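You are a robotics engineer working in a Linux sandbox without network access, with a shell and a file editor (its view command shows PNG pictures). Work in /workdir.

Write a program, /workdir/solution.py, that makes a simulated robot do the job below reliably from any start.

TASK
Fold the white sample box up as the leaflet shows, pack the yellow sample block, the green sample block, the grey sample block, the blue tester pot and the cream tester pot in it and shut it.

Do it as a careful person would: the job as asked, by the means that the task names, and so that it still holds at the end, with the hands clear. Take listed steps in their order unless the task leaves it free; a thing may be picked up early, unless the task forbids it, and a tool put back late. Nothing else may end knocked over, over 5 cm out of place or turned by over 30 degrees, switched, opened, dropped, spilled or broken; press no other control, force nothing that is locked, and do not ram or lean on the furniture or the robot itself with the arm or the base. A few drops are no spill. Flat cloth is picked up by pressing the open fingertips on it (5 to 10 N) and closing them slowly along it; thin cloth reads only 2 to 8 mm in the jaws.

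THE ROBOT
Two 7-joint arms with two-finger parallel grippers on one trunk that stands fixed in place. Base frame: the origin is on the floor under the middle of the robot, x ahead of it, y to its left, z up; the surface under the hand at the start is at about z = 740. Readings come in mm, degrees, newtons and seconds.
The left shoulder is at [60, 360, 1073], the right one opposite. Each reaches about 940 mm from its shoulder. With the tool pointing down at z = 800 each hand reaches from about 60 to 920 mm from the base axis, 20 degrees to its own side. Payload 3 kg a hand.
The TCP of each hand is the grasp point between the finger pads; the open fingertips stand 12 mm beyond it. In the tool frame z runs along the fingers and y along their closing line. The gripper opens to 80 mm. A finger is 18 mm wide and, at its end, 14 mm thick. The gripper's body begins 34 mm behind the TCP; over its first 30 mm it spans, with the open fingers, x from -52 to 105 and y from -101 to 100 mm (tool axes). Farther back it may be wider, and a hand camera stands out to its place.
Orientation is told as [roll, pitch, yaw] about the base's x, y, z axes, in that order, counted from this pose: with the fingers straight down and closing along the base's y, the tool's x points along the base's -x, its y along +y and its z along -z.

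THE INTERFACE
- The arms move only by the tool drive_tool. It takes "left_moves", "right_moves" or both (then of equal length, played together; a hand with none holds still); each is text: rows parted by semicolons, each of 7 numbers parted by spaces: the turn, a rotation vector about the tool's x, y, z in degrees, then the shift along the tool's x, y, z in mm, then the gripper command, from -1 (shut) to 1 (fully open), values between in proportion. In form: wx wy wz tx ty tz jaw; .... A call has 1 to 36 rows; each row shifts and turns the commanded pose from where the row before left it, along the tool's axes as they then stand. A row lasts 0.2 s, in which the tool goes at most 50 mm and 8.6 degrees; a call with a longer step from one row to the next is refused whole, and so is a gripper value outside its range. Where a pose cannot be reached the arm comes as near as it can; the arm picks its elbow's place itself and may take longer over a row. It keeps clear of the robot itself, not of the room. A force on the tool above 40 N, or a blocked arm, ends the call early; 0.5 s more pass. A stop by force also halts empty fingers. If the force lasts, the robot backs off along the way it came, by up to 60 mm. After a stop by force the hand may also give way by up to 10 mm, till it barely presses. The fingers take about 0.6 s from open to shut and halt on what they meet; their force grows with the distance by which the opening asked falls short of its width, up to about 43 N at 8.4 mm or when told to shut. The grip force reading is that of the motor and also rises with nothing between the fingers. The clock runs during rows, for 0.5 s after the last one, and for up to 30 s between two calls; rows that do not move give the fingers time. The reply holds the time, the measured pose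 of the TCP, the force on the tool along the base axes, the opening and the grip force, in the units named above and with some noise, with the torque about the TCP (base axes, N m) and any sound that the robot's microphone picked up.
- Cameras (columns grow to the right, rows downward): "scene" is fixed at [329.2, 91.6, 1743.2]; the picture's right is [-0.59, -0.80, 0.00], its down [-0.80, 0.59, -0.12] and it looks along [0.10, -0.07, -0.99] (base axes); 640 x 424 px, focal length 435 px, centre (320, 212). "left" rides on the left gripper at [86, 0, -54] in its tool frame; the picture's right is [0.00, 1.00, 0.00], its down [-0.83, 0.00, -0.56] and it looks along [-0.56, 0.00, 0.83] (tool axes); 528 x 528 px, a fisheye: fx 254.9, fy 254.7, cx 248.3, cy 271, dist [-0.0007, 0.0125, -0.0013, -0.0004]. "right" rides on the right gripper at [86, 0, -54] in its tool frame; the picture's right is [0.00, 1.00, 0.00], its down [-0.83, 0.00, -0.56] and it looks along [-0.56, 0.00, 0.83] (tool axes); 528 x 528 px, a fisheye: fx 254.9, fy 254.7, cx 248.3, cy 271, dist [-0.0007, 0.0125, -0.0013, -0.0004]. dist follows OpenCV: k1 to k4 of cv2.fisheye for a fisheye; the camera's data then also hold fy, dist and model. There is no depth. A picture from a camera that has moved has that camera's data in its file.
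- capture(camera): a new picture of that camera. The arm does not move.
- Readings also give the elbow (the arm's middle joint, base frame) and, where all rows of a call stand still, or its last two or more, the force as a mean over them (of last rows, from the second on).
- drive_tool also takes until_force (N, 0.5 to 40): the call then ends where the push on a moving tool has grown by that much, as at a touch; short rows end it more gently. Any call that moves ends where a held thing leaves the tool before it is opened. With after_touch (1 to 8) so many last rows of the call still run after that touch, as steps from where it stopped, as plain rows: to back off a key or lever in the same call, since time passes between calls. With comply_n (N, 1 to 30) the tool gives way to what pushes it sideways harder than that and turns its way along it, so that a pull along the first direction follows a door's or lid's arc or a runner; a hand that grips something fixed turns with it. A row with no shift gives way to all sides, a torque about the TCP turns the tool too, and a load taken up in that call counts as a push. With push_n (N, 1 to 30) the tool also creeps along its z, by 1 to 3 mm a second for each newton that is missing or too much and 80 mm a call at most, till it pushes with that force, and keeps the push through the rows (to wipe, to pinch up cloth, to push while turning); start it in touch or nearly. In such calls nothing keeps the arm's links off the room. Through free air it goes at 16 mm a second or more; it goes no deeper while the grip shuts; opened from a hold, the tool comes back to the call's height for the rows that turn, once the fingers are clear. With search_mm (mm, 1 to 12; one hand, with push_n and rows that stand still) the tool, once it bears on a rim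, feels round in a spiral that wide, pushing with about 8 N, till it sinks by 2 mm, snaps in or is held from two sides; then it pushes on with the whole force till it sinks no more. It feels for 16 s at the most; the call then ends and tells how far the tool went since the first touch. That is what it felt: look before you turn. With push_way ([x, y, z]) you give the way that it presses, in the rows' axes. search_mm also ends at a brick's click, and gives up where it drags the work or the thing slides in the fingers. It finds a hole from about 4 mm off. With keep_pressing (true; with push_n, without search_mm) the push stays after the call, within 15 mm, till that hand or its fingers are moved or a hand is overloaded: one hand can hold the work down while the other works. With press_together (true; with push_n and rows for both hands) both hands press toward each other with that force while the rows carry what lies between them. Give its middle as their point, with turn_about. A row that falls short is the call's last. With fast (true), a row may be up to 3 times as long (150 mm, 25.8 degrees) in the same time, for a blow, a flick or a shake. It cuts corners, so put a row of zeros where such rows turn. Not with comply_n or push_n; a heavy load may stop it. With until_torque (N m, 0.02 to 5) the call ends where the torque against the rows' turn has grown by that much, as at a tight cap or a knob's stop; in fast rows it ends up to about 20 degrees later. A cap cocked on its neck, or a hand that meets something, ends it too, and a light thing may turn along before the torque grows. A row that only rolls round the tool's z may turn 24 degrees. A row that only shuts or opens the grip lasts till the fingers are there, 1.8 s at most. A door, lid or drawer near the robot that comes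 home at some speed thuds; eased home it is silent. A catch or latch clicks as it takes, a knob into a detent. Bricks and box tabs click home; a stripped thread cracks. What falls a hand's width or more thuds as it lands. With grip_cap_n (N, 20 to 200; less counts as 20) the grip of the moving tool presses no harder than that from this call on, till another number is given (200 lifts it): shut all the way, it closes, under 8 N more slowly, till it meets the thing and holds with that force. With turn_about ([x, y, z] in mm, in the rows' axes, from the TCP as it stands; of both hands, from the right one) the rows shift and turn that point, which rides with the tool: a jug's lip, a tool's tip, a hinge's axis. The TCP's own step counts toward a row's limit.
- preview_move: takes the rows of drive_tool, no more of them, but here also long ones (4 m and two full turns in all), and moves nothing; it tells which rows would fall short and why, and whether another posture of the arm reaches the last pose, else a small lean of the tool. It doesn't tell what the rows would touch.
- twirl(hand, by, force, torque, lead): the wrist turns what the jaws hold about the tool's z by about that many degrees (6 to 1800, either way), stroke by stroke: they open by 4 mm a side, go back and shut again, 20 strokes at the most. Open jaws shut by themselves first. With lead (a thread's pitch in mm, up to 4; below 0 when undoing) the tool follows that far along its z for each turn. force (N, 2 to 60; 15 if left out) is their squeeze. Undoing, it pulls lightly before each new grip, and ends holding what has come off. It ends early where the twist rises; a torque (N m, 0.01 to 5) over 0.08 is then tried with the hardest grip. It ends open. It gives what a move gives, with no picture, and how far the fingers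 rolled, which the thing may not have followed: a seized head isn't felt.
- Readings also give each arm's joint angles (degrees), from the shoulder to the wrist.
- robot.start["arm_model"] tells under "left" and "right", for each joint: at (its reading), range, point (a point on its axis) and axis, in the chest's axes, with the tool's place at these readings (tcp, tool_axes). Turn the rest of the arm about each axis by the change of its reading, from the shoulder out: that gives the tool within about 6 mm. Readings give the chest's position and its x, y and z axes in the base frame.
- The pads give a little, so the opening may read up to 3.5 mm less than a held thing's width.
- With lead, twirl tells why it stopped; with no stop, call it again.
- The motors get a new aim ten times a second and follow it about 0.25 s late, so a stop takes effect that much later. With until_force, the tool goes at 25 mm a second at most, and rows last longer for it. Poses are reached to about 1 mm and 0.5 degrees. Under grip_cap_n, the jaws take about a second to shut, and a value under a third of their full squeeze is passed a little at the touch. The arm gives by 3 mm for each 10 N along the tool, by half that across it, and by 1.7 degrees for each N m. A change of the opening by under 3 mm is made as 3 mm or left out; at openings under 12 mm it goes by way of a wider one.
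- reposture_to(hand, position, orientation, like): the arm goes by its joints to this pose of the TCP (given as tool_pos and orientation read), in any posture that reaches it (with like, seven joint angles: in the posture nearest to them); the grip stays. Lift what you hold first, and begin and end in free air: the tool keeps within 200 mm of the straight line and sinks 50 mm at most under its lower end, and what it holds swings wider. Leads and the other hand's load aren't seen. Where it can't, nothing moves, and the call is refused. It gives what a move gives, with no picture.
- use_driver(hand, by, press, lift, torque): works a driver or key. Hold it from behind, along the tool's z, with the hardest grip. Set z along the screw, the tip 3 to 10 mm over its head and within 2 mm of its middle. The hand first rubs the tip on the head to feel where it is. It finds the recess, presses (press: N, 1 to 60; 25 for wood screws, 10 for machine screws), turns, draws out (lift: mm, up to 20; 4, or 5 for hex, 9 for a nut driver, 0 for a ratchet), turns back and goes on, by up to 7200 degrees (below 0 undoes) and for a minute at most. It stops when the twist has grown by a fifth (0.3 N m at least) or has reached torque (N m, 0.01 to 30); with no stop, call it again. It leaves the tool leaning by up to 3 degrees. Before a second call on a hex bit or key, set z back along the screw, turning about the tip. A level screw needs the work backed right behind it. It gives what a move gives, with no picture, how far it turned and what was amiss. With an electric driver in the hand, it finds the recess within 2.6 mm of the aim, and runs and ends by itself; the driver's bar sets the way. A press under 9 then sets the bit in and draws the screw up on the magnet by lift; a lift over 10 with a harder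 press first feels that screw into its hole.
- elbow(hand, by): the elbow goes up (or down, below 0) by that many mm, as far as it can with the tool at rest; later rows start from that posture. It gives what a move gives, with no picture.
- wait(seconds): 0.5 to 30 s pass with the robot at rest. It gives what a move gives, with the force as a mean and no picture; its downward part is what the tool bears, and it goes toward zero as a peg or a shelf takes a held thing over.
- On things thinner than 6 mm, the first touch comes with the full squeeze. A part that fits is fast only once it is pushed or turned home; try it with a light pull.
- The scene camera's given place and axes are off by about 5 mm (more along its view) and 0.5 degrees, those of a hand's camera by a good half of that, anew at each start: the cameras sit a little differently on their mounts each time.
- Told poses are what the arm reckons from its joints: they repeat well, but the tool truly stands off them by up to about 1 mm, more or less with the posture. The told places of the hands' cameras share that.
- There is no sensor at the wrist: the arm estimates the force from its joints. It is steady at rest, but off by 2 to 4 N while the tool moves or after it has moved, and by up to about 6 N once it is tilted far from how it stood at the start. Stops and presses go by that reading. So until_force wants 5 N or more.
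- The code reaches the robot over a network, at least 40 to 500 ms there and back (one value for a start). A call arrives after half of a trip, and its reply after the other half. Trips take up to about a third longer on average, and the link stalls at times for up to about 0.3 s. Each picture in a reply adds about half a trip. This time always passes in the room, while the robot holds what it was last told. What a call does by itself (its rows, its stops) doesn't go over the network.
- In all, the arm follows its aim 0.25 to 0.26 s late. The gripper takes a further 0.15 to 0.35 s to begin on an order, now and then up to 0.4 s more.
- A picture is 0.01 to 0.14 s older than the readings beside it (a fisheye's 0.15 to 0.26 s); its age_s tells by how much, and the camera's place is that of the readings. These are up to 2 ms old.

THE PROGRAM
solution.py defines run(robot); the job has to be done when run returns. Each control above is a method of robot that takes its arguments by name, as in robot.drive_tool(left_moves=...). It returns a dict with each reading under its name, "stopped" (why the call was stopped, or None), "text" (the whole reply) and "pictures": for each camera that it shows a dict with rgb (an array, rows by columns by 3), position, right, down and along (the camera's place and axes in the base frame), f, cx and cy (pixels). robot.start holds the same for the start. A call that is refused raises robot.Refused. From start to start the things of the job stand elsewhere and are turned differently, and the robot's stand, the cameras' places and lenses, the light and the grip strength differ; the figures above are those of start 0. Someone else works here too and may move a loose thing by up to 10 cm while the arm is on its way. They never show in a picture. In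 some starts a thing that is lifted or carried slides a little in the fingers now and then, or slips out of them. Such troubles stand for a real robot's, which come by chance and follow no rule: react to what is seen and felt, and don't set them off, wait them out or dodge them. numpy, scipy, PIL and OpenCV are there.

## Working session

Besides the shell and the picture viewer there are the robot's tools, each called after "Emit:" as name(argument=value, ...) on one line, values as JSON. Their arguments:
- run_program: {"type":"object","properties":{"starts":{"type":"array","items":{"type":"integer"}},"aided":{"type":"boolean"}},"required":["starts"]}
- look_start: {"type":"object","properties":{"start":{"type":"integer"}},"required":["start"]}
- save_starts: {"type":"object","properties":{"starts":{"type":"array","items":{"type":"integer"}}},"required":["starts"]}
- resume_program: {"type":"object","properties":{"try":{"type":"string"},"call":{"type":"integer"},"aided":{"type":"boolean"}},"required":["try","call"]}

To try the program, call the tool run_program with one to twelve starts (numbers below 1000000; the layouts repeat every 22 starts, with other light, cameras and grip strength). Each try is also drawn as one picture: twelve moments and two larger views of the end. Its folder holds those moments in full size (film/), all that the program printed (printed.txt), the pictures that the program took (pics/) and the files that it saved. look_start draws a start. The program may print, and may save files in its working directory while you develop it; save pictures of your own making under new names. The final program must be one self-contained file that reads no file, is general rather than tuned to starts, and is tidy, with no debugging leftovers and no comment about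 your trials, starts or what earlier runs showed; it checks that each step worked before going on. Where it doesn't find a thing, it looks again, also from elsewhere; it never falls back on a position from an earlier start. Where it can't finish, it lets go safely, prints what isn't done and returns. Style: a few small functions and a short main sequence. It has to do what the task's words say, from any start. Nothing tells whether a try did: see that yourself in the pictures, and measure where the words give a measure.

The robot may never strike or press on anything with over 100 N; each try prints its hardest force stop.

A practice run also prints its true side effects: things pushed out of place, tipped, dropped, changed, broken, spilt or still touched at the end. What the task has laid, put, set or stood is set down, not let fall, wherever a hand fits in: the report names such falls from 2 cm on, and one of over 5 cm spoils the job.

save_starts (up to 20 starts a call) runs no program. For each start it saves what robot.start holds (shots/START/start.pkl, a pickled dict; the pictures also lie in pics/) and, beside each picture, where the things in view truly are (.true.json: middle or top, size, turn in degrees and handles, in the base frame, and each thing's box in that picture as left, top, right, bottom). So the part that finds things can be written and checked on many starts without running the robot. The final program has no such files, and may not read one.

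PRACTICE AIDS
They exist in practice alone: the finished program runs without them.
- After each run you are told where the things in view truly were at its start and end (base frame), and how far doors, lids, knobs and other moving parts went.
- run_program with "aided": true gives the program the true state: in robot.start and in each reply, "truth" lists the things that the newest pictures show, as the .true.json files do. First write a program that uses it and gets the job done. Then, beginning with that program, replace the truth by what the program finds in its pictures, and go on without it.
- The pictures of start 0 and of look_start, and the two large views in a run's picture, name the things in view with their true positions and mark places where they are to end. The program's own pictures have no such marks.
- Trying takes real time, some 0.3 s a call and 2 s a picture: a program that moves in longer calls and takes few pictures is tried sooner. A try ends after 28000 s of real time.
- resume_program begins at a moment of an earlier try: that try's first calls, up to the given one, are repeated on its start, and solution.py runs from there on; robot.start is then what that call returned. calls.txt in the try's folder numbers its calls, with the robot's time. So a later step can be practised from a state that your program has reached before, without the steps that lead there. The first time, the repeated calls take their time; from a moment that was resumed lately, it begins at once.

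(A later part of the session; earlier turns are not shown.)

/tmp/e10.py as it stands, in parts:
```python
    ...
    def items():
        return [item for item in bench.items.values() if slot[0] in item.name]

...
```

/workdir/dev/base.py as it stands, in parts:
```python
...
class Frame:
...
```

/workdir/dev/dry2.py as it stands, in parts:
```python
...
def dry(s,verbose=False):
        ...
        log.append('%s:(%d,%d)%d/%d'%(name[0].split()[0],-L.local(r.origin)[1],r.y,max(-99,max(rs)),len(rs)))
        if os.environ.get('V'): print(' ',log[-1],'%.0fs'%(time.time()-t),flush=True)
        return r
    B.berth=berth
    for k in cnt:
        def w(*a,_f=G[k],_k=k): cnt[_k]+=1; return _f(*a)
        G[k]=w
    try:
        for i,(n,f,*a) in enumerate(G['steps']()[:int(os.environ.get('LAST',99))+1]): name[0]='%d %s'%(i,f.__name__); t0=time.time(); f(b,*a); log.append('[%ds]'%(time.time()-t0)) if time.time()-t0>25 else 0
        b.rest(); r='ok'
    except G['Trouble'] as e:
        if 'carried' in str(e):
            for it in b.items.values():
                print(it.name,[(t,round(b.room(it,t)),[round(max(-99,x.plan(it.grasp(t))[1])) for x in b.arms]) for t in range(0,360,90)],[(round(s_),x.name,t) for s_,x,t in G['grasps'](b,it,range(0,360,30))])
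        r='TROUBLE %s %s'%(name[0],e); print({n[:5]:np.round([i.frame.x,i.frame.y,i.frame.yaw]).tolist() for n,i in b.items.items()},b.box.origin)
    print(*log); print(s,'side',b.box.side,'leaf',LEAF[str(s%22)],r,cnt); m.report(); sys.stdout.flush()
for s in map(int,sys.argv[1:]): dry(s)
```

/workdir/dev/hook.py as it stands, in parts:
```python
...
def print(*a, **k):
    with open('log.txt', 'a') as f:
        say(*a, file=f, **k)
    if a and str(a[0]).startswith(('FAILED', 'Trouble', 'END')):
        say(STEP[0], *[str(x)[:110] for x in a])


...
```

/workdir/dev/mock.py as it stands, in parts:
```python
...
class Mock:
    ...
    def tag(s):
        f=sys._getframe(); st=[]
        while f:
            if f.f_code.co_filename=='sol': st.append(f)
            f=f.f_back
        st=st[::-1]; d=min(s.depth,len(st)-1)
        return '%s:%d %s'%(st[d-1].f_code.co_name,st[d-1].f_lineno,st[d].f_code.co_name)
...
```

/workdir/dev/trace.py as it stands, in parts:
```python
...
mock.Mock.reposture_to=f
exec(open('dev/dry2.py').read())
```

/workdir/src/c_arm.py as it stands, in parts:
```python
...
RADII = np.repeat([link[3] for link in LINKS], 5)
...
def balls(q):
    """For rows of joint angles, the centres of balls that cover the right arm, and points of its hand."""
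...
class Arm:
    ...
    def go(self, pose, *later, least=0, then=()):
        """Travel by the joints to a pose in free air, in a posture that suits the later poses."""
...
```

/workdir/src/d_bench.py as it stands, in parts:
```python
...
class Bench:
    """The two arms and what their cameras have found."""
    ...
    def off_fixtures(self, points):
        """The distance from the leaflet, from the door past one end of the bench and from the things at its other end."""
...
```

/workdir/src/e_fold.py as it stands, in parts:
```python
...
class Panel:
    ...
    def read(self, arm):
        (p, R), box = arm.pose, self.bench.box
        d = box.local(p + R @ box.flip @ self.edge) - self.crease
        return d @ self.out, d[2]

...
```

Emit:
run_program(starts=[1013,1017,1002,1003,1005,1007,1009,1012], aided=true)

```text
start 1013: the program ran to its end; ended at 2323 s after 1039 calls; force stops 1, the hardest at 40 N; side effects: none; picture: runs/092_start1013/film.png
truly, at the start (base frame, mm): white sample box middle [734.0, 64.0, 742.0], turned 164.0 degrees; yellow sample block middle [447.0, -153.0, 749.0], turned -168.0 degrees; white sample box inside top [734.0, 63.0, 743.0], turned 164.0 degrees; green sample block middle [523.0, 6.0, 749.0], turned -103.0 degrees; grey sample block middle [545.0, 124.0, 749.0], turned 68.0 degrees; blue tester pot middle [599.0, 259.0, 749.0], turned 72.0 degrees; cream tester pot middle [594.0, 326.0, 749.0], turned 15.0 degrees; white sample box lid flap middle [654.0, -225.0, 741.0], turned to -0.0 degrees (shut 90.0, open 0.0); white sample box lid middle [680.0, -133.0, 741.0], turned to 0.1 degrees (shut 90.0, open 0.0); white sample box right lid wing middle [587.0, -111.0, 741.0], turned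 to 0.0 degrees (shut 90.0, open 0.0); white sample box left lid wing middle [770.0, -162.0, 741.0], turned to 0.0 degrees (shut 90.0, open 0.0); leaflet middle [356.0, 133.0, 873.0], turned 85.0 degrees; orange scrap tray middle [610.0, -430.0, 752.0], turned 90.0 degrees; white sample box back wall middle [706.0, -37.0, 742.0], turned to -0.1 degrees (shut 90.0, open 0.0); white sample box right back ear middle [605.0, -8.0, 742.0], turned to -0.0 degrees (shut 90.0, open 0.0); white sample box left back ear middle [808.0, -64.0, 742.0], turned to -0.0 degrees (shut 90.0, open 0.0)
truly, at the end (base frame, mm): white sample box inside top [644.0, 122.0, 743.0], turned 175.0 degrees; white sample box wall top middle [650.0, 202.0, 789.0], turned to 88.8 degrees (shut 90.0, open 0.0); white sample box front wall middle [651.0, 205.0, 765.0], turned to 89.4 degrees (shut 90.0, open 0.0); white sample box inner wall middle [650.0, 198.0, 765.0], turned to 90.3 degrees (shut 90.0, open 0.0); white sample box lid flap middle [650.0, 194.0, 763.0], turned to 85.5 degrees (shut 90.0, open 0.0); white sample box lid middle [644.0, 117.0, 785.0], turned to 94.3 degrees (shut 90.0, open 0.0); white sample box left lid wing middle [721.0, 113.0, 767.0], turned to 87.8 degrees (shut 90.0, open 0.0); white sample box left side middle [725.0, 117.0, 765.0], turned to 89.6 degrees (shut 90.0, open 0.0); orange scrap tray middle [610.0, -430.0, 752.0], turned 90.0 degrees; worn piston seal middle [730.0, -470.0, 747.0], turned 90.0 degrees; white sample box right lid wing middle [566.0, 126.0, 767.0], turned to 87.9 degrees (shut 90.0, open 0.0); brass gland middle [660.0, -620.0, 855.0], turned 90.0 degrees; white sample box right side middle [563.0, 130.0, 765.0], turned to 89.9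 degrees (shut 90.0, open 0.0); blue packing ring middle [660.0, -620.0, 843.0], turned 90.0 degrees; leather packing ring middle [660.0, -620.0, 832.0], turned 90.0 degrees; blue packing ring middle [660.0, -620.0, 821.0], turned 90.0 degrees
truly, parts that move: white sample box lid flap turns from 90 (shut) to 0 (open) degrees: -0 at the start, -0 to 125 on the way, 85.5 at the end; white sample box lid turns from 90 (shut) to 0 (open) degrees: 0.1 at the start, -0.9 to 94.3 on the way, 94.3 at the end; white sample box right lid wing turns from 90 (shut) to 0 (open) degrees: 0 at the start, 0 to 154.2 on the way, 87.9 at the end; white sample box left lid wing turns from 90 (shut) to 0 (open) degrees: 0 at the start, 0 to 150.4 on the way, 87.8 at the end; white sample box back wall turns from 90 (shut) to 0 (open) degrees: -0.1 at the start, -0.8 to 90.5 on the way, 88.1 at the end; white sample box right back ear turns from 90 (shut) to 0 (open) degrees: -0 at the start, -24.1 to 146.2 on the way, 89.5 at the end; white sample box left back ear turns from 90 (shut) to 0 (open) degrees: -0 at the start, -10.5 to 145.9 on the way, 89.4 at the end; white sample box right front ear turns from 90 (shut) to 0 (open) degrees: 0 at the start, -24.1 to 145.9 on the way, 89.6 at the end
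18 END 1039 rfe=90 rbe=86 rs=91 lfe=90 ls=89 lbe=85 fw=89 wt=88 iw=91 tilt=0 bw=36 lf=86 rlw=88 llw=88 l=94

start 1017: the program ran to its end; ended at 2522 s after 1223 calls; force stops 0; side effects: none; picture: runs/092_start1017/film.png
truly, at the start (base frame, mm): white sample box middle [734.0, 27.0, 741.0], turned 0.0 degrees; yellow sample block middle [583.0, -51.0, 751.0], turned 71.0 degrees; white sample box inside top [734.0, 28.0, 743.0], turned 0.0 degrees; green sample block middle [710.0, -228.0, 749.0], turned -80.0 degrees; grey sample block middle [569.0, 22.0, 749.0], turned 0.0 degrees; blue tester pot middle [587.0, 103.0, 751.0], turned 147.0 degrees; cream tester pot middle [622.0, 237.0, 752.0], turned -9.0 degrees; white sample box left lid wing middle [638.0, 234.0, 741.0], turned to -0.0 degrees (shut 90.0, open 0.0); leaflet middle [407.0, 29.0, 873.0], turned 98.0 degrees; sprayer pump barrel middle [396.0, -393.0, 815.0], turned 120.0 degrees; white sample box lid flap middle [732.0, 327.0, 741.0], turned to 0.0 degrees (shut 90.0, open 0.0); white sample box lid middle [733.0, 232.0, 741.0], turned to 0.0 degrees (shut 90.0, open 0.0); white sample box left front ear middle [629.0, -81.0, 741.0], turned to 0.0 degrees (shut 90.0, open 0.0); white sample box left back ear middle [628.0, 131.0, 741.0], turned to 0.0 degrees (shut 90.0, open 0.0); white sample box back wall middle [733.0, 132.0, 741.0], turned to 0.0 degrees (shut 90.0, open 0.0); white sample box inner wall middle [735.0, -132.0, 741.0], turned to -0.0 degrees (shut 90.0, open 0.0)
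truly, at the end (base frame, mm): white sample box inside top [724.0, -155.0, 743.0], turned 8.0 degrees; white sample box wall top middle [735.0, -234.0, 789.0], turned to 86.0 degrees (shut 90.0, open 0.0); white sample box front wall middle [736.0, -237.0, 765.0], turned to 89.4 degrees (shut 90.0, open 0.0); white sample box inner wall middle [735.0, -230.0, 766.0], turned to 93.1 degrees (shut 90.0, open 0.0); white sample box lid flap middle [734.0, -226.0, 763.0], turned to 85.0 degrees (shut 90.0, open 0.0); white sample box lid middle [723.0, -150.0, 785.0], turned to 94.7 degrees (shut 90.0, open 0.0); orange scrap tray middle [660.0, -480.0, 752.0], turned 90.0 degrees; white sample box left side middle [643.0, -168.0, 765.0], turned to 89.7 degrees (shut 90.0, open 0.0); white sample box left lid wing middle [646.0, -163.0, 767.0], turned to 87.9 degrees (shut 90.0, open 0.0); brass gland middle [710.0, -670.0, 855.0], turned 90.0 degrees; worn piston seal middle [780.0, -520.0, 747.0], turned 90.0 degrees; blue packing ring middle [710.0, -670.0, 843.0], turned 90.0 degrees; white sample box right lid wing middle [800.0, -141.0, 767.0], turned to 88.9 degrees (shut 90.0, open 0.0); white sample box right side middle [805.0, -145.0, 765.0], turned to 89.6 degrees (shut 90.0, open 0.0); leather packing ring middle [710.0, -670.0, 832.0], turned 90.0 degrees; sprayer pump barrel middle [396.0, -393.0, 815.0], turned 120.0 degrees
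truly, parts that move: white sample box left lid wing turns from 90 (shut) to 0 (open) degrees: -0 at the start, -0 to 156.1 on the way, 87.9 at the end; white sample box lid flap turns from 90 (shut) to 0 (open) degrees: 0 at the start, 0 to 123.5 on the way, 85 at the end; white sample box lid turns from 90 (shut) to 0 (open) degrees: 0 at the start, -0.8 to 94.7 on the way, 94.7 at the end; white sample box left front ear turns from 90 (shut) to 0 (open) degrees: 0 at the start, -21.6 to 146.9 on the way, 89.6 at the end; white sample box left back ear turns from 90 (shut) to 0 (open) degrees: 0 at the start, -21.6 to 146.1 on the way, 89.4 at the end; white sample box back wall turns from 90 (shut) to 0 (open) degrees: 0 at the start, -0.6 to 90.5 on the way, 87.7 at the end; white sample box inner wall turns from 90 (shut) to 0 (open) degrees: -0 at the start, -1.3 to 104 on the way, 93.1 at the end; white sample box right lid wing turns from 90 (shut) to 0 (open) degrees: 0 at the start, 0 to 152 on the way, 88.9 at the end
1 Trouble: the right arm has no room
8 Trouble: the left arm was held up
8 Trouble: the box has been moved
18 END 1223 lbe=85 lfe=90 ls=89 rs=89 rbe=85 rfe=90 wt=86 fw=89 iw=93 tilt=0 bw=35 lf=85 llw=88 rlw=89 l=95

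start 1002: the program ran to its end; ended at 2243 s after 1134 calls; force stops 2, the hardest at 40 N; side effects: none; picture: runs/092_start1002/film.png
truly, at the start (base frame, mm): white sample box middle [732.0, 26.0, 742.0], turned -2.0 degrees; yellow sample block middle [525.0, -194.0, 749.0], turned -71.0 degrees; white sample box inside top [732.0, 27.0, 743.0], turned -2.0 degrees; green sample block middle [525.0, -114.0, 749.0], turned 107.0 degrees; grey sample block middle [551.0, 153.0, 749.0], turned -112.0 degrees; blue tester pot middle [604.0, -347.0, 749.0], turned 125.0 degrees; cream tester pot middle [532.0, 12.0, 749.0], turned 99.0 degrees; white sample box left back ear middle [630.0, 134.0, 742.0], turned to -0.0 degrees (shut 90.0, open 0.0); white sample box left lid wing middle [643.0, 237.0, 741.0], turned to 0.0 degrees (shut 90.0, open 0.0); white sample box left side middle [626.0, 29.0, 742.0], turned to -0.0 degrees (shut 90.0, open 0.0); white sample box back wall middle [735.0, 131.0, 742.0], turned to -0.1 degrees (shut 90.0, open 0.0); leaflet middle [352.0, -15.0, 873.0], turned 98.0 degrees; white sample box lid middle [738.0, 231.0, 741.0], turned to 0.1 degrees (shut 90.0, open 0.0); white sample box left front ear middle [623.0, -78.0, 742.0], turned to 0.0 degrees (shut 90.0, open 0.0); white sample box lid flap middle [741.0, 326.0, 741.0], turned to -0.0 degrees (shut 90.0, open 0.0); sprayer pump barrel middle [346.0, -493.0, 815.0], turned 120.0 degrees
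truly, at the end (base frame, mm): white sample box inside top [668.0, -218.0, 743.0], turned 7.0 degrees; white sample box wall top middle [678.0, -298.0, 789.0], turned to 81.0 degrees (shut 90.0, open 0.0); white sample box front wall middle [678.0, -301.0, 765.0], turned to 89.5 degrees (shut 90.0, open 0.0); white sample box inner wall middle [678.0, -294.0, 766.0], turned to 98.1 degrees (shut 90.0, open 0.0); white sample box lid flap middle [677.0, -289.0, 763.0], turned to 84.7 degrees (shut 90.0, open 0.0); orange scrap tray middle [610.0, -580.0, 752.0], turned 90.0 degrees; worn piston seal middle [730.0, -620.0, 747.0], turned 90.0 degrees; brass gland middle [660.0, -770.0, 855.0], turned 90.0 degrees; white sample box lid middle [667.0, -213.0, 785.0], turned to 95.0 degrees (shut 90.0, open 0.0); blue packing ring middle [660.0, -770.0, 843.0], turned 90.0 degrees; leather packing ring middle [660.0, -770.0, 832.0], turned 90.0 degrees; blue packing ring middle [660.0, -770.0, 821.0], turned 90.0 degrees; white sample box left side middle [587.0, -230.0, 765.0], turned to 89.9 degrees (shut 90.0, open 0.0); white sample box left lid wing middle [591.0, -225.0, 767.0], turned to 88.4 degrees (shut 90.0, open 0.0); white sample box right side middle [749.0, -209.0, 765.0], turned to 90.9 degrees (shut 90.0, open 0.0); white sample box right lid wing middle [744.0, -205.0, 767.0], turned to 89.0 degrees (shut 90.0, open 0.0)
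truly, parts that move: white sample box left back ear turns from 90 (shut) to 0 (open) degrees: -0 at the start, -23.3 to 144.4 on the way, 89.4 at the end; white sample box left lid wing turns from 90 (shut) to 0 (open) degrees: 0 at the start, 0 to 155.4 on the way, 88.4 at the end; white sample box left side turns from 90 (shut) to 0 (open) degrees: -0 at the start, -0 to 144.4 on the way, 89.9 at the end; white sample box back wall turns from 90 (shut) to 0 (open) degrees: -0.1 at the start, -2.4 to 90.5 on the way, 87.5 at the end; white sample box lid turns from 90 (shut) to 0 (open) degrees: 0.1 at the start, -1 to 95 on the way, 95 at the end; white sample box left front ear turns from 90 (shut) to 0 (open) degrees: 0 at the start, -23.4 to 145.9 on the way, 89.6 at the end; white sample box lid flap turns from 90 (shut) to 0 (open) degrees: -0 at the start, -0 to 123.1 on the way, 84.7 at the end; white sample box right back ear turns from 90 (shut) to 0 (open) degrees: -0 at the start, -13.2 to 145.7 on the way, 89.5 at the end
2 Trouble: the left arm was held up
2 Trouble: the left arm was held up
2 Trouble: the left arm was held up
7 Trouble: the right arm was held up
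10 Trouble: the left arm was held up
solution.py:139: RuntimeWarning: All-NaN slice encountered
  rgb /= [np.nanmedian(self.sample(rgb[..., k] / rgb.mean(2), table)) for k in range(3)]
solution.py:141: RuntimeWarning: All-NaN slice encountered
  self.bright = np.log(rgb.mean(2) / np.nanmedian(self.sample(rgb.mean(2), table)))
15 Trouble: the grey sample block is not where it was
18 END 1134 lbe=85 lfe=90 ls=89 rs=91 rbe=87 rfe=90 fw=90 iw=99 wt=80 tilt=0 bw=35 lf=85 llw=88 rlw=89 l=95

start 1003: the program ran to its end; ended at 2070 s after 1079 calls; force stops 1, the hardest at 40 N; side effects: none; picture: runs/092_start1003/film.png
truly, at the start (base frame, mm): white sample box middle [710.0, -209.0, 742.0], turned 9.0 degrees; yellow sample block middle [417.0, -244.0, 749.0], turned -78.0 degrees; white sample box inside top [710.0, -207.0, 743.0], turned 9.0 degrees; green sample block middle [511.0, -93.0, 749.0], turned 59.0 degrees; grey sample block middle [542.0, 260.0, 749.0], turned -36.0 degrees; blue tester pot middle [503.0, 3.0, 749.0], turned 130.0 degrees; cream tester pot middle [523.0, 122.0, 749.0], turned -141.0 degrees; white sample box lid flap middle [665.0, 88.0, 741.0], turned to -0.0 degrees (shut 90.0, open 0.0); white sample box left front ear middle [623.0, -331.0, 742.0], turned to 0.0 degrees (shut 90.0, open 0.0); white sample box left side middle [606.0, -225.0, 742.0], turned to -0.0 degrees (shut 90.0, open 0.0); white sample box front wall middle [726.0, -313.0, 742.0], turned to 0.0 degrees (shut 90.0, open 0.0); white sample box wall top middle [731.0, -340.0, 742.0], turned to 0.0 degrees (shut 90.0, open 0.0); white sample box lid middle [679.0, -6.0, 741.0], turned to 0.1 degrees (shut 90.0, open 0.0); white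 sample box inner wall middle [735.0, -366.0, 742.0], turned to 0.0 degrees (shut 90.0, open 0.0); white sample box left lid wing middle [585.0, -18.0, 741.0], turned to 0.0 degrees (shut 90.0, open 0.0); leaflet middle [349.0, 36.0, 873.0], turned 92.0 degrees
truly, at the end (base frame, mm): white sample box inside top [645.0, -191.0, 743.0], turned 2.0 degrees; white sample box wall top middle [648.0, -271.0, 789.0], turned to 89.5 degrees (shut 90.0, open 0.0); white sample box front wall middle [648.0, -275.0, 765.0], turned to 89.4 degrees (shut 90.0, open 0.0); white sample box inner wall middle [648.0, -267.0, 765.0], turned to 89.7 degrees (shut 90.0, open 0.0); white sample box lid flap middle [648.0, -263.0, 767.0], turned to 86.1 degrees (shut 90.0, open 0.0); orange scrap tray middle [610.0, -530.0, 752.0], turned 90.0 degrees; white sample box lid middle [645.0, -186.0, 787.0], turned to 93.5 degrees (shut 90.0, open 0.0); brass gland middle [660.0, -720.0, 855.0], turned 90.0 degrees; worn piston seal middle [730.0, -570.0, 747.0], turned 90.0 degrees; blue packing ring middle [660.0, -720.0, 843.0], turned 90.0 degrees; white sample box right lid wing middle [722.0, -186.0, 769.0], turned to 88.6 degrees (shut 90.0, open 0.0); white sample box right side middle [727.0, -190.0, 765.0], turned to 89.5 degrees (shut 90.0, open 0.0); leather packing ring middle [660.0, -720.0, 832.0], turned 90.0 degrees; white sample box left lid wing middle [568.0, -191.0, 769.0], turned to 88.3 degrees (shut 90.0, open 0.0); blue packing ring middle [660.0, -720.0, 821.0], turned 90.0 degrees; white sample box left side middle [564.0, -196.0, 765.0], turned to 90.2 degrees (shut 90.0, open 0.0)
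truly, parts that move: white sample box lid flap turns from 90 (shut) to 0 (open) degrees: -0 at the start, -0 to 125.3 on the way, 86.1 at the end; white sample box left front ear turns from 90 (shut) to 0 (open) degrees: 0 at the start, -22 to 146.4 on the way, 89.6 at the end; white sample box left side turns from 90 (shut) to 0 (open) degrees: -0 at the start, -0 to 143.9 on the way, 90.2 at the end; white sample box front wall turns from 90 (shut) to 0 (open) degrees: 0 at the start, -0.7 to 90.5 on the way, 89.4 at the end; white sample box wall top turns from 90 (shut) to 0 (open) degrees: 0 at the start, -0.3 to 97.9 on the way, 89.5 at the end; white sample box lid turns from 90 (shut) to 0 (open) degrees: 0.1 at the start, -0.9 to 93.5 on the way, 93.5 at the end; white sample box inner wall turns from 90 (shut) to 0 (open) degrees: 0 at the start, -0.7 to 105.9 on the way, 89.7 at the end; white sample box left lid wing turns from 90 (shut) to 0 (open) degrees: 0 at the start, 0 to 158.3 on the way, 88.3 at the end
11 Trouble: the left arm was held up
18 END 1079 lbe=86 lfe=90 ls=89 rs=89 rbe=87 rfe=90 fw=89 iw=90 wt=89 tilt=0 bw=35 lf=86 llw=88 rlw=89 l=94

start 1005: the program ran to its end; ended at 2076 s after 944 calls; force stops 1, the hardest at 40 N; side effects: none; picture: runs/092_start1005/film.png
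truly, at the start (base frame, mm): white sample box middle [457.0, -129.0, 742.0], turned -179.0 degrees; yellow sample block middle [658.0, 69.0, 749.0], turned 0.0 degrees; white sample box inside top [457.0, -130.0, 743.0], turned -179.0 degrees; green sample block middle [716.0, 214.0, 749.0], turned 57.0 degrees; grey sample block middle [743.0, -74.0, 749.0], turned 43.0 degrees; blue tester pot middle [537.0, 134.0, 749.0], turned -1.0 degrees; cream tester pot middle [659.0, -257.0, 749.0], turned -1.0 degrees; white sample box left back ear middle [564.0, -231.0, 742.0], turned to -0.0 degrees (shut 90.0, open 0.0); white sample box left lid wing middle [557.0, -335.0, 741.0], turned to 0.0 degrees (shut 90.0, open 0.0); white sample box back wall middle [459.0, -234.0, 742.0], turned to -0.1 degrees (shut 90.0, open 0.0); white sample box lid middle [462.0, -334.0, 741.0], turned to 0.1 degrees (shut 90.0, open 0.0); white sample box left side middle [562.0, -126.0, 742.0], turned to -0.0 degrees (shut 90.0, open 0.0); white sample box lid flap middle [464.0, -429.0, 741.0], turned to -0.0 degrees (shut 90.0, open 0.0); leaflet middle [912.0, 25.0, 873.0], turned -92.0 degrees; white sample box left front ear middle [559.0, -19.0, 742.0], turned to 0.0 degrees (shut 90.0, open 0.0); white sample box right lid wing middle [367.0, -339.0, 741.0], turned to 0.0 degrees (shut 90.0, open 0.0)
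truly, at the end (base frame, mm): white sample box inside top [489.0, 123.0, 743.0], turned 177.0 degrees; white sample box wall top middle [492.0, 203.0, 789.0], turned to 88.7 degrees (shut 90.0, open 0.0); white sample box front wall middle [492.0, 206.0, 765.0], turned to 89.4 degrees (shut 90.0, open 0.0); white sample box inner wall middle [492.0, 199.0, 765.0], turned to 90.5 degrees (shut 90.0, open 0.0); white sample box lid flap middle [492.0, 195.0, 765.0], turned to 85.3 degrees (shut 90.0, open 0.0); white sample box lid middle [488.0, 117.0, 786.0], turned to 94.4 degrees (shut 90.0, open 0.0); white sample box left side middle [570.0, 121.0, 765.0], turned to 89.6 degrees (shut 90.0, open 0.0); orange scrap tray middle [640.0, 480.0, 752.0], turned -90.0 degrees; white sample box right lid wing middle [411.0, 123.0, 768.0], turned to 88.1 degrees (shut 90.0, open 0.0); white sample box right side middle [407.0, 128.0, 765.0], turned to 89.8 degrees (shut 90.0, open 0.0); worn piston seal middle [520.0, 520.0, 747.0], turned -90.0 degrees
truly, parts that move: white sample box left back ear turns from 90 (shut) to 0 (open) degrees: -0 at the start, -19.2 to 145.1 on the way, 89.4 at the end; white sample box left lid wing turns from 90 (shut) to 0 (open) degrees: 0 at the start, 0 to 155.7 on the way, 88.6 at the end; white sample box back wall turns from 90 (shut) to 0 (open) degrees: -0.1 at the start, -1.4 to 90.5 on the way, 87.4 at the end; white sample box lid turns from 90 (shut) to 0 (open) degrees: 0.1 at the start, -0.4 to 94.4 on the way, 94.4 at the end; white sample box left side turns from 90 (shut) to 0 (open) degrees: -0 at the start, -0 to 142.9 on the way, 89.6 at the end; white sample box lid flap turns from 90 (shut) to 0 (open) degrees: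 -0 at the start, -0 to 120.1 on the way, 85.3 at the end; white sample box left front ear turns from 90 (shut) to 0 (open) degrees: 0 at the start, -19.2 to 145.9 on the way, 89.6 at the end; white sample box right lid wing turns from 90 (shut) to 0 (open) degrees: 0 at the start, 0 to 155.7 on the way, 88.1 at the end
1 Trouble: the fingers came down on the yellow sample block
9 Trouble: the right arm was held up
18 END 944 rfe=90 lfe=90 rbe=87 rs=89 lbe=85 ls=89 fw=89 iw=90 wt=89 tilt=0 bw=39 lf=85 rlw=88 llw=89 l=94

start 1007: the program ran to its end; ended at 1912 s after 879 calls; force stops 1, the hardest at 40 N; side effects: none; picture: runs/092_start1007/film.png
truly, at the start (base frame, mm): white sample box middle [432.0, -18.0, 742.0], turned -157.0 degrees; yellow sample block middle [678.0, 219.0, 749.0], turned -110.0 degrees; white sample box inside top [432.0, -19.0, 743.0], turned -157.0 degrees; green sample block middle [594.0, 139.0, 749.0], turned 38.0 degrees; grey sample block middle [670.0, 30.0, 749.0], turned -107.0 degrees; blue tester pot middle [678.0, -103.0, 749.0], turned 101.0 degrees; cream tester pot middle [681.0, -223.0, 749.0], turned 150.0 degrees; white sample box lid flap middle [548.0, -295.0, 741.0], turned to -0.0 degrees (shut 90.0, open 0.0); white sample box lid middle [511.0, -207.0, 741.0], turned to 0.1 degrees (shut 90.0, open 0.0); white sample box right lid wing middle [424.0, -246.0, 741.0], turned to 0.0 degrees (shut 90.0, open 0.0); white sample box left lid wing middle [600.0, -173.0, 741.0], turned to 0.0 degrees (shut 90.0, open 0.0); white sample box back wall middle [472.0, -115.0, 742.0], turned to -0.1 degrees (shut 90.0, open 0.0); white sample box left front ear middle [487.0, 122.0, 742.0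], turned to 0.0 degrees (shut 90.0, open 0.0); white sample box right back ear middle [375.0, -155.0, 742.0], turned to -0.0 degrees (shut 90.0, open 0.0); white sample box left back ear middle [569.0, -73.0, 742.0], turned to -0.0 degrees (shut 90.0, open 0.0); white sample box inner wall middle [370.0, 129.0, 742.0], turned to 0.0 degrees (shut 90.0, open 0.0)
truly, at the end (base frame, mm): white sample box inside top [471.0, 124.0, 743.0], turned -179.0 degrees; white sample box wall top middle [470.0, 204.0, 789.0], turned to 89.1 degrees (shut 90.0, open 0.0); white sample box front wall middle [470.0, 208.0, 765.0], turned to 89.4 degrees (shut 90.0, open 0.0); white sample box inner wall middle [470.0, 201.0, 765.0], turned to 90.0 degrees (shut 90.0, open 0.0); white sample box lid flap middle [470.0, 196.0, 764.0], turned to 85.2 degrees (shut 90.0, open 0.0); white sample box left side middle [553.0, 127.0, 765.0], turned to 89.6 degrees (shut 90.0, open 0.0); white sample box left lid wing middle [549.0, 123.0, 768.0], turned to 88.5 degrees (shut 90.0, open 0.0); white sample box lid middle [471.0, 119.0, 786.0], turned to 94.5 degrees (shut 90.0, open 0.0); utility room door lever middle [916.0, -541.0, 1021.0], turned to -0.0 degrees (shut 0.0, open 40.0); sprayer pump barrel middle [854.0, 443.0, 815.0], turned -60.0 degrees; orange scrap tray middle [590.0, 530.0, 752.0], turned -90.0 degrees
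truly, parts that move: white sample box lid flap turns from 90 (shut) to 0 (open) degrees: -0 at the start, -0 to 121 on the way, 85.2 at the end; white sample box lid turns from 90 (shut) to 0 (open) degrees: 0.1 at the start, -0.5 to 94.5 on the way, 94.5 at the end; white sample box right lid wing turns from 90 (shut) to 0 (open) degrees: 0 at the start, 0 to 155.8 on the way, 88.7 at the end; white sample box left lid wing turns from 90 (shut) to 0 (open) degrees: 0 at the start, 0 to 155.9 on the way, 88.5 at the end; white sample box back wall turns from 90 (shut) to 0 (open) degrees: -0.1 at the start, -0.5 to 90.5 on the way, 87.4 at the end; white sample box left front ear turns from 90 (shut) to 0 (open) degrees: 0 at the start, -18.8 to 146.4 on the way, 89.6 at the end; white sample box right back ear turns from 90 (shut) to 0 (open) degrees: -0 at the start, -26.3 to 145.7 on the way, 89.4 at the end; white sample box left back ear turns from 90 (shut) to 0 (open) degrees: -0 at the start, -18.8 to 145.7 on the way, 89.4 at the end
18 END 879 lbe=85 lfe=90 rbe=85 rfe=90 rs=89 ls=89 fw=89 iw=90 wt=89 tilt=0 bw=40 lf=85 rlw=89 llw=88 l=94

start 1009: the program ran to its end; ended at 1833 s after 907 calls; force stops 0; side effects: none; picture: runs/092_start1009/film.png
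truly, at the start (base frame, mm): white sample box middle [456.0, 62.0, 742.0], turned -15.0 degrees; yellow sample block middle [718.0, 262.0, 749.0], turned -54.0 degrees; white sample box inside top [456.0, 64.0, 743.0], turned -15.0 degrees; green sample block middle [674.0, 175.0, 749.0], turned -164.0 degrees; grey sample block middle [629.0, -9.0, 749.0], turned -87.0 degrees; blue tester pot middle [610.0, -144.0, 749.0], turned -71.0 degrees; cream tester pot middle [682.0, -265.0, 749.0], turned -111.0 degrees; white sample box lid middle [509.0, 260.0, 741.0], turned to 0.1 degrees (shut 90.0, open 0.0); white sample box right lid wing middle [602.0, 239.0, 741.0], turned to 0.0 degrees (shut 90.0, open 0.0); white sample box lid flap middle [534.0, 352.0, 741.0], turned to -0.0 degrees (shut 90.0, open 0.0); white sample box back wall middle [483.0, 164.0, 742.0], turned to -0.1 degrees (shut 90.0, open 0.0); white sample box left lid wing middle [418.0, 288.0, 741.0], turned to 0.0 degrees (shut 90.0, open 0.0); white sample box right back ear middle [585.0, 136.0, 742.0], turned to -0.0 degrees (shut 90.0, open 0.0); white sample box left back ear middle [382.0, 190.0, 742.0], turned to -0.0 degrees (shut 90.0, open 0.0); white sample box right front ear middle [530.0, -69.0, 742.0], turned to 0.0 degrees (shut 90.0, open 0.0); white sample box right side middle [558.0, 35.0, 742.0], turned to -0.0 degrees (shut 90.0, open 0.0)
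truly, at the end (base frame, mm): white sample box inside top [472.0, -122.0, 743.0], turned -3.0 degrees; white sample box wall top middle [468.0, -202.0, 789.0], turned to 89.2 degrees (shut 90.0, open 0.0); white sample box front wall middle [468.0, -206.0, 765.0], turned to 89.4 degrees (shut 90.0, open 0.0); white sample box inner wall middle [469.0, -199.0, 765.0], turned to 89.9 degrees (shut 90.0, open 0.0); white sample box lid flap middle [469.0, -194.0, 763.0], turned to 85.1 degrees (shut 90.0, open 0.0); white sample box right side middle [554.0, -128.0, 765.0], turned to 89.6 degrees (shut 90.0, open 0.0); white sample box right lid wing middle [550.0, -123.0, 767.0], turned to 88.1 degrees (shut 90.0, open 0.0); white sample box lid middle [472.0, -117.0, 785.0], turned to 94.6 degrees (shut 90.0, open 0.0); utility room door lever middle [916.0, -541.0, 1021.0], turned to -0.0 degrees (shut 0.0, open 40.0); sprayer pump barrel middle [854.0, 443.0, 815.0], turned -60.0 degrees; orange scrap tray middle [590.0, 530.0, 752.0], turned -90.0 degrees
truly, parts that move: white sample box lid turns from 90 (shut) to 0 (open) degrees: 0.1 at the start, -0.5 to 94.6 on the way, 94.6 at the end; white sample box right lid wing turns from 90 (shut) to 0 (open) degrees: 0 at the start, 0 to 153.3 on the way, 88.1 at the end; white sample box lid flap turns from 90 (shut) to 0 (open) degrees: -0 at the start, -0 to 124.3 on the way, 85.1 at the end; white sample box back wall turns from 90 (shut) to 0 (open) degrees: -0.1 at the start, -1.1 to 90.5 on the way, 87.9 at the end; white sample box left lid wing turns from 90 (shut) to 0 (open) degrees: 0 at the start, 0 to 157.2 on the way, 88.6 at the end; white sample box right back ear turns from 90 (shut) to 0 (open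) degrees: -0 at the start, -17.7 to 145.9 on the way, 89.4 at the end; white sample box left back ear turns from 90 (shut) to 0 (open) degrees: -0 at the start, -23.2 to 145.4 on the way, 89.5 at the end; white sample box right front ear turns from 90 (shut) to 0 (open) degrees: 0 at the start, -17.8 to 146 on the way, 89.6 at the end
18 END 907 lbe=86 lfe=90 ls=89 rbe=85 rfe=90 rs=89 fw=89 iw=90 wt=89 tilt=0 bw=40 lf=85 llw=89 rlw=88 l=95

start 1012: the program ran to its end; ended at 1749 s after 889 calls; force stops 0; side effects: none; picture: runs/092_start1012/film.png
truly, at the start (base frame, mm): white sample box middle [379.0, 91.0, 742.0], turned -19.0 degrees; yellow sample block middle [633.0, 239.0, 749.0], turned 62.0 degrees; white sample box inside top [379.0, 92.0, 743.0], turned -19.0 degrees; green sample block middle [595.0, 147.0, 749.0], turned -93.0 degrees; grey sample block middle [646.0, 64.0, 749.0], turned -69.0 degrees; blue tester pot middle [531.0, -122.0, 749.0], turned 6.0 degrees; cream tester pot middle [524.0, -201.0, 749.0], turned -131.0 degrees; white sample box lid middle [446.0, 285.0, 741.0], turned to 0.1 degrees (shut 90.0, open 0.0); white sample box right lid wing middle [537.0, 256.0, 741.0], turned to 0.0 degrees (shut 90.0, open 0.0); white sample box lid flap middle [477.0, 375.0, 741.0], turned to -0.0 degrees (shut 90.0, open 0.0); white sample box back wall middle [413.0, 190.0, 742.0], turned to -0.1 degrees (shut 90.0, open 0.0); white sample box right back ear middle [512.0, 155.0, 742.0], turned to -0.0 degrees (shut 90.0, open 0.0); white sample box left lid wing middle [357.0, 319.0, 741.0], turned to 0.0 degrees (shut 90.0, open 0.0); utility room door lever middle [866.0, -491.0, 1021.0], turned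 to -0.0 degrees (shut 0.0, open 40.0); white sample box left back ear middle [314.0, 224.0, 742.0], turned to -0.0 degrees (shut 90.0, open 0.0); white sample box right side middle [478.0, 56.0, 742.0], turned to -0.0 degrees (shut 90.0, open 0.0)
truly, at the end (base frame, mm): white sample box middle [446.0, -123.0, 741.0], turned -4.0 degrees; white sample box inside top [446.0, -121.0, 743.0], turned -4.0 degrees; utility room door lever middle [866.0, -491.0, 1021.0], turned to -0.0 degrees (shut 0.0, open 40.0); white sample box wall top middle [440.0, -201.0, 789.0], turned to 88.6 degrees (shut 90.0, open 0.0); white sample box front wall middle [440.0, -204.0, 765.0], turned to 89.4 degrees (shut 90.0, open 0.0); white sample box right side middle [527.0, -129.0, 765.0], turned to 89.6 degrees (shut 90.0, open 0.0); white sample box right lid wing middle [523.0, -124.0, 767.0], turned to 88.8 degrees (shut 90.0, open 0.0); white sample box inner wall middle [441.0, -197.0, 765.0], turned to 90.5 degrees (shut 90.0, open 0.0); white sample box lid flap middle [441.0, -193.0, 763.0], turned to 85.2 degrees (shut 90.0, open 0.0); white sample box lid middle [446.0, -116.0, 785.0], turned to 94.6 degrees (shut 90.0, open 0.0); sprayer pump barrel middle [804.0, 493.0, 815.0], turned -60.0 degrees
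truly, parts that move: white sample box lid turns from 90 (shut) to 0 (open) degrees: 0.1 at the start, -0.5 to 94.6 on the way, 94.6 at the end; white sample box right lid wing turns from 90 (shut) to 0 (open) degrees: 0 at the start, 0 to 153.7 on the way, 88.8 at the end; white sample box lid flap turns from 90 (shut) to 0 (open) degrees: -0 at the start, -0 to 118.2 on the way, 85.2 at the end; white sample box back wall turns from 90 (shut) to 0 (open) degrees: -0.1 at the start, -0.4 to 90.5 on the way, 87.9 at the end; white sample box right back ear turns from 90 (shut) to 0 (open) degrees: -0 at the start, -19.9 to 146.2 on the way, 89.4 at the end; white sample box left lid wing turns from 90 (shut) to 0 (open) degrees: 0 at the start, 0 to 154.2 on the way, 88.4 at the end; utility room door lever turns from 0 (shut) to 40 (open) degrees: -0 at the start, -0 to -0 on the way, -0 at the end; white sample box left back ear turns from 90 (shut) to 0 (open) degrees: -0 at the start, -24.5 to 145.1 on the way, 89.4 at the end
18 END 889 lbe=85 lfe=90 ls=89 rbe=85 rfe=90 rs=89 fw=89 iw=90 wt=89 tilt=0 bw=39 llw=88 lf=85 rlw=89 l=95
```

```bash
cd /workdir && cp -r src bak/src_ctx13b
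for s in 1013 1017 1002 1003 1005 1007; do echo "== $s"; grep -E "!!|slot" runs/092_start$s/log.txt | grep -v "held thing" | sed "s/, 'g:[0-9]*'//; s/the force on the tool passed its limit/F/" | cut -c1-230; done; grep -c slot runs/092*/log.txt | tr '\n' ' '
```

```text
== 1013
    !! call 477 ['press:1117'] stopped in row 8 (left hand): F a [] [10, 52, 17, 90, -20, 40, -149] [-29, 64, 62, 105, -67, 55, -22]
== 1017
    !! call 720 ['slide:881'] stopped in row 36 (left hand): the arm was blocked (upper arm on somet [] [30, 74, 4, 44, -5, 62, -48] [-60, 37, 81, 91, -37, 83, 23]
== 1002
    !! call 193 ['rise:349'] stopped in row 4 (left hand): the arm was blocked; the commanded pose  [] [90, -7, -72, 143, -14, 40, -145] [115, -33, -106, 90, -32, 81, 11]
    !! call 194 ['rise:351'] stopped in row 3 (left hand): the arm was blocked (forearm on somethin [] [91, -6, -73, 144, -11, 39, -147] [115, -33, -106, 90, -32, 81, 10]
    !! call 196 ['rise:349'] stopped in row 1 (left hand): the arm was blocked (forearm on somethin [] [90, -7, -73, 144, -12, 39, -147] [115, -33, -106, 90, -32, 81, 10]
    !! call 197 ['rise:351'] stopped in row 3 (left hand): the arm was blocked (forearm on somethin [] [90, -7, -72, 143, -13, 40, -146] [115, -33, -106, 90, -32, 81, 10]
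    !! call 199 ['rise:349'] stopped in row 1 (left hand): the arm was blocked; the commanded pose  [] [90, -7, -71, 143, -14, 41, -145] [115, -33, -106, 90, -32, 81, 10]
    !! call 200 ['rise:351'] stopped in row 2 (left hand): the arm was blocked; the commanded pose  [] [89, -8, -70, 143, -15, 41, -145] [115, -33, -106, 90, -32, 81, 10]
    !! call 202 ['rise:349'] stopped in row 1 (left hand): the arm was blocked (forearm on somethin [] [83, -7, -64, 143, -13, 41, -146] [115, -33, -106, 90, -32, 81, 11]
    !! call 533 ['press_tabs:1120'] stopped in row 4 (left hand): F a [] [25, 47, 8, 90, -5, 41, -48] [-24, 66, 51, 87, -57, 55, -143]
    !! call 761 ['scoop:984'] stopped in row 14 (right hand): F [] [35, 45, 3, 101, 24, 28, -66] [-22, 71, 53, 83, -62, 58, -50]
== 1003
    !! call 718 ['overbend:992'] stopped in row 1 (left hand): F a [] [10, 70, 26, 61, -15, 46, -59] [-32, 64, 58, 109, -71, 53, -30]
== 1005
    !! call 511 ['overbend:993'] stopped in row 3 (right hand): F  [] [-22, 66, 60, 109, -74, 56, -16] [-48, 68, 63, 124, -82, 49, -22]
== 1007
    !! call 413 ['press:1117'] stopped in row 8 (left hand): F a [] [-26, 50, 50, 123, -66, 41, -104] [-33, 58, 65, 125, -72, 51, -17]
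runs/092_start1002/log.txt:0 runs/092_start1003/log.txt:0 runs/092_start1005/log.txt:0 runs/092_start1007/log.txt:0 runs/092_start1009/log.txt:0 runs/092_start1012/log.txt:0 runs/092_start1013/log.txt:0 runs/092_start1017/log.txt:0 
```

```bash
cd /workdir && cat > /tmp/c.py <<'EOF'
import glob,json,numpy as np
exec(''.join(open(f).read() for f in sorted(glob.glob('src/[a-e]_*.py'))))
np.set_printoptions(precision=0,suppress=True,linewidth=200)
M=np.diag([1,-1,1.])
def show(run,step,q):
    st=[json.loads(l.split(' ',2)[2]) for l in open(run+'/states.txt') if l.startswith('STATE %d '%step)][-1]
    b=Bench.__new__(Bench); b.leaflet=Frame(*st['leaflet']); b.end=st['end']; print(run,st['leaflet'],st['end'])
    l,h=(p[0]@M for p in balls(np.array([q],float)))
    d=b.off_fixtures(l)-RADII; print(d); print('min at',l[d.argmin()],'elbow',l[2],'forearm',l[5],l[9],l[14],'hand',h[-8:].mean(0))
show('runs/092_start1002',2,[90,-7,-72,143,-14,40,-145])
show('runs/092_start1002',2,[83,-7,-64,143,-13,41,-146])
show('runs/075_start13',2,[24,18,-18,121,8,43,-178])
show('runs/092_start1017',8,[30,74,4,44,-5,62,-48])
EOF
python3 /tmp/c.py; grep -E "^(18[0-9]|19[0-4]|20[2-9]) " runs/092_start1002/replies.txt | cut -c1-175;  grep -E "^(71[4-9]|720) " runs/092_start1017/replies.txt | cut -c1-175; ./pq 92 1017 8 8; grep -E "^(71[5-8]) " runs/092_start1003/replies.txt | cut -c1-125
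```

```text
runs/092_start1002 [447.31, -1.25, 97.67, 1] 336.0
[-56. -25.   6.  37.  68. -10.  -2.   5.  13.  23.  75. 101. 130. 128.  91. 135. 151. 167. 183. 199. 217. 206. 194. 182. 171.  55.  47.  39.  32.  24.]
min at [ 155.  425. 1383.] elbow [ 138.  373. 1390.] forearm [ 243.  338. 1385.] [ 306.  307. 1300.] [ 375.  168. 1142.] hand [ 500.  213. 1007.]
runs/092_start1002 [447.31, -1.25, 97.67, 1] 336.0
[-52. -20.  11.  42.  73.  -7.   1.   9.  17.  26.  79. 105. 134. 134.  97. 134. 150. 166. 182. 198. 216. 205. 193. 181. 170.  56.  49.  42.  34.  27.]
min at [ 151.  423. 1385.] elbow [ 133.  372. 1391.] forearm [ 238.  335. 1388.] [ 302.  303. 1304.] [ 372.  162. 1148.] hand [ 496.  207. 1013.]
runs/075_start13 [446.0, 42.25, 91.5, 1] 392.0
[ 14.  42.  69.  97. 126.  93. 101. 110. 120. 132. 183. 175. 188. 200. 213. 213. 232. 252. 271. 291. 311. 298. 286. 274. 261. 115. 112. 105.  99.  92.]
min at [ 234.  368. 1355.] elbow [ 228.  313. 1349.] forearm [ 338.  300. 1349.] [ 412.  299. 1268.] [ 544.  202. 1119.] hand [632. 296. 980.]
runs/092_start1017 [501.88, 44.31, 98.49, 1] 440.0
[ 12.  14.  16.  18.  20.  58.  68.  79.  90. 101.  89. 100. 111. 122. 133. 186. 201. 216. 230. 245. 264. 252. 241. 229. 217.  55.  42.  45.  47.  49.]
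min at [ 368.  239. 1077.] elbow [ 340.  192. 1081.] forearm [ 430.  140. 1119.] [ 512.   87. 1068.] [607. -89. 973.] hand [734. -57. 836.]
181 settle:298 B(-205.4 233.2 103.1) w79.9 f[0 1 -1] 
183 take:683 B(-204.4 233.6 31.6) w68.0 f[0 -1 -1] 
184 take:684 B(-205.0 233.4 8.4) w53.0 f[1 0 1] 
185 take:686 B(-205.0 233.4 8.5) w39.4 f[0 0 1] 
186 put:695 B(-192.1 330.8 53.0) w39.4 f[0 0 -1] 
187 put:698 B(-191.7 330.5 8.1) w39.4 f[-1 0 0] stopped in row 12 (left hand): the force on the tool changed by as much as was asked; the commanded pose now lies on the row's 
188 put:701 B(-191.7 330.6 8.1) w46.6 f[0 0 0] 
189 put:702 B(-191.6 330.7 68.1) w46.6 f[0 0 -1] 
190 settle:298 B(-191.4 331.0 67.8) w46.6 f[0 0 -1] 
191 rise:349 B(-191.5 331.0 118.0) w46.6 f[0 0 0] 
192 settle:298 B(-191.4 331.2 117.9) w46.6 f[0 0 0] 
193 rise:349 B(-198.4 317.2 187.4) w46.6 f[0 -2 0] stopped in row 4 (left hand): the arm was blocked; the commanded pose is now the measured one
194 rise:351 B(-197.2 326.8 181.4) w46.6 f[0 0 -1] stopped in row 3 (left hand): the arm was blocked (forearm on something outside); the commanded pose is now the measured one
202 rise:349 B(-204.7 318.3 187.8) w46.6 f[1 0 -1] stopped in row 1 (left hand): the arm was blocked (forearm on something outside); the commanded pose is now the measured one
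203 rise:351 B(-203.6 318.9 197.9) w46.6 f[-1 0 0] 
204 go:417 
205 settle:298 
207 settle:298 
209 go:417 F(-192.2 116.3 197.6) w46.2 f[1 -1 -2] 
715 settle:298 B(0.9 150.2 97.5) w80.1 f[1 0 1] 
717 slide:880 B(1.1 150.1 9.0) w80.1 f[0 0 2] 
718 slide:880 B(1.2 149.9 3.2) w80.1 f[0 0 1] stopped in row 7 (left hand): the force on the tool changed by as much as was asked; the commanded pose now lies on the row's lin
719 slide:880 B(1.6 149.6 3.1) w80.1 f[-3 3 17] 
720 slide:881 B(13.6 -27.1 16.6) w80.1 f[0 -1 0] stopped in row 36 (left hand): the arm was blocked (upper arm on something outside); the commanded pose is now the measured on
== 8 fold the back wall up t=1429 cpu=264
 688 box [715.9 -35.9 8.8] 120:0.80 (-0.1 0.1 -0.2) wt=84
 took grey right 54.3 grey(-3.6 -0.5 -0.7)
 710 box [715.2 -36.1 8.7] 120:0.81 (-0.8 -0.1 -0.3) fw=89 iw=95 lfe=90 ls=89 rfe=90
 !! 720 ['slide:881', 'g:1343'] stopped in row 36 (left hand): the arm was blocked (upper arm on somet [] [30, 74, 4, 44, -5, 62, -48] [-60, 37, 81, 91, -37, 83, 23]
Trouble: the left arm was held up
 729 box [747.4 -163.9 9.1] 120:0.21 120:0.24 120:0.42 (-6.6 35.1 0.1) rs=89
Trouble: the box has been moved
 742 box [754.1 -198.8 9.1] 120:0.85 (0.1 0.2 0.1)
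 770 box [756.1 -201.4 9. ] 120:0.86 (3.1 -18.4 0.0) tilt=40
715 scoop:984 F(-10.3 148.7 2.9) w70.6 f[-8 -6 28] B(116.1 249.3 29.2) w0.0 f[9 2 0] 
716 scoop:985 F(-10.3 148.7 2.9) w70.6 f[-8 -5 27] B(136.9 247.4 33.4) w0.0 f[1 1 0] 
717 settle:298 F(-10.3 148.7 2.9) w70.6 f[-8 -5 27] B(137.0 247.4 33.5) w0.0 f[0 1 0] 
718 overbend:992 F(-10.2 147.6 3.2) w70.4 f[0 -1 2] B(137.3 248.4 3.2) w0.0 f[2 0 1] stopped in row 1 (left hand): the force 
```

```bash
cd /workdir && python3 - <<'EOF'
s=open('dev/dry2.py').read()
s=s.replace("""    try:
        for i,(n,f,*a) in enumerate(G['steps']()[:int(os.environ.get('LAST',99))+1]): name[0]='%d %s'%(i,f.__name__); t0=time.time(); f(b,*a); log.append('[%ds]'%(time.time()-t0)) if time.time()-t0>25 else 0
""","""    PRED={}; pl=A.plan; go=A.go; mv=A.move; BAD={}
    def go2(a,pose,*later,**k):
        go(a,pose,*later,**k); PRED[a.name]=pl(a,pose,*later,then=k.get('then',()))[1]; PRED[a.name+'q']=a.joints.round()
    def mv2(a,*p,**k):
        r=mv(a,*p,**k)
        if b.leaflet:
            l=G['balls'](a.joints[None])[0]@a.mirror; d=(b.off_fixtures(l)-G['RADII'])[0]
            if d.min()<float(os.environ.get('R',8)) and d.min()<BAD.get((name[0],a.name),[99])[0]: BAD[name[0],a.name]=round(d.min()),'ball%d'%d.argmin(),m.tag().split('/')[1],'pred',round(PRED.get(a.name,0)),PRED.get(a.name+'q').astype(int).tolist(),a.joints.round().astype(int).tolist()
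        return r
    A.go=go2; A.move=mv2; first=0
    if os.environ.get('ST'):
        run,first=os.environ['ST'].split(':'); first=int(first); S=[json.loads(l.split(' ',2)[2]) for l in open('runs/%s/states.txt'%run) if l.startswith('STATE %d '%first)][-1]
        b.leaflet,b.box,b.upright,b.end,b.clicks,b.tipped=Frame(*S['leaflet']),Frame(*S['box']),S['upright'],S['end'],S['clicks'],first>8
        b.items={n:G['Item'](n,*v) for n,v in S['items'].items()}; b.back,b.front=b.arms[::b.box.side]
    try:
        for i,(n,f,*a) in list(enumerate(G['steps']()))[first:int(os.environ.get('LAST',99))+1]:
            name[0]='%d %s'%(i,f.__name__)
            for b.attempt in range(5):
                try: f(b,*a); break
                except G['Trouble'] as e:
                    log.append('[%d:%s]'%(i,e))
                    if b.attempt==4: raise
""").replace("    print(*log);","    for k,v in BAD.items(): print('ROOM',*k,*v)\n    print(*log);")
open('dev/dry2.py','w').write(s)
EOF
(ST=092_start1002:2 LAST=2 V=1 python3 dev/dry2.py 12 > /tmp/a.txt 2>&1 & ST=092_start1017:8 LAST=8 R=20 V=1 python3 dev/dry2.py 5 > /tmp/b.txt 2>&1; wait); cut -c1-220 /tmp/a.txt /tmp/b.txt; ./pq 92 1002 2 2 | grep -v '!!'
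```

```text
  2:(153,-118)22/1 1s
  2 fold_side yello right 270 [ 526. -194.  289.] -> [ 653. -434.  760.]
      q [  36.   29.  -13.  135.   21.   17. -194.] [  30.   38.  -38.  115.   37.   40. -129.]
  2 fold_side grey  left 90 [503. 125.  97.] -> [536. 253. 760.]
      q [  69.   36.  -35.  131.   49.   26. -180.] [  77.   37.  -59.  135.   56.   38. -108.]
  2 fold_side cream left 165 [532.  11.  -4.] -> [597. 249. 760.]
      q [  69.   44.  -31.  114.   41.   33. -189.] [  58.   35.  -44.  125.   42.   37. -189.]
2:(153,-118)22/1
12 side 1 leaf [447, -2, 98.0] ok {'shift': 3, 'slide': 1, 'carry_tray': 0}
   2 fold_side/rest | door -6 l@lr337;
  8:(210,-198)31/3 2s
  8 raise_back grey  right 0 [ 674. -301.  372.] -> [ 615. -376.  760.]
      q [-28.  48.  34. 107. -43.  38.  20.] [-26.  28.  23. 125. -21.  31.  94.]
ROOM 8 raise_back left 5 ball4 slide pred 29 [22, 30, -1, 95, 1, 56, -61] [32, 76, 0, 43, 0, 61, -49]
8:(210,-198)31/3
5 side 1 leaf [502, 42, 98.0] ok {'shift': 1, 'slide': 1, 'carry_tray': 0}
   8 raise_back/slide | leaf 5 lelbow@ld11;
== 2 fold a side up t=288 cpu=49
 154 box [738.6 -77.6 8. ] 120:0.64 (-0.4 -1.6 -0.0) lbe=-10
 took yellow right 39.4 yellow(1.4 0.5 -0.1)
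 176 box [738.6 -77.4 7.9] 120:0.64 (-0.4 -1.4 -0.1) lfe=-10 ls=86
 took grey left 39.4 grey(1.6 -2.3 -2.5)
Trouble: the left arm was held up
Trouble: the left arm was held up
Trouble: the left arm was held up
 208 box [738.4 -77.8 7.9] 120:0.64 (-0.6 -1.8 -0.1)
 took cream right 40.5 cream(0.5 -0.2 81.5)
 230 box [738.4 -77.8 7.9] 120:0.64 (-0.6 -1.8 -0.1)
 took grey right 39.4 grey(-4.3 0.8 0.3)
 252 box [738.4 -77.6 8. ] 120:0.63 (-0.6 -1.6 -0.0)
 271 box [619.4 -35.9 9.2] 120:0.71 (0.4 -0.9 0.2)
```

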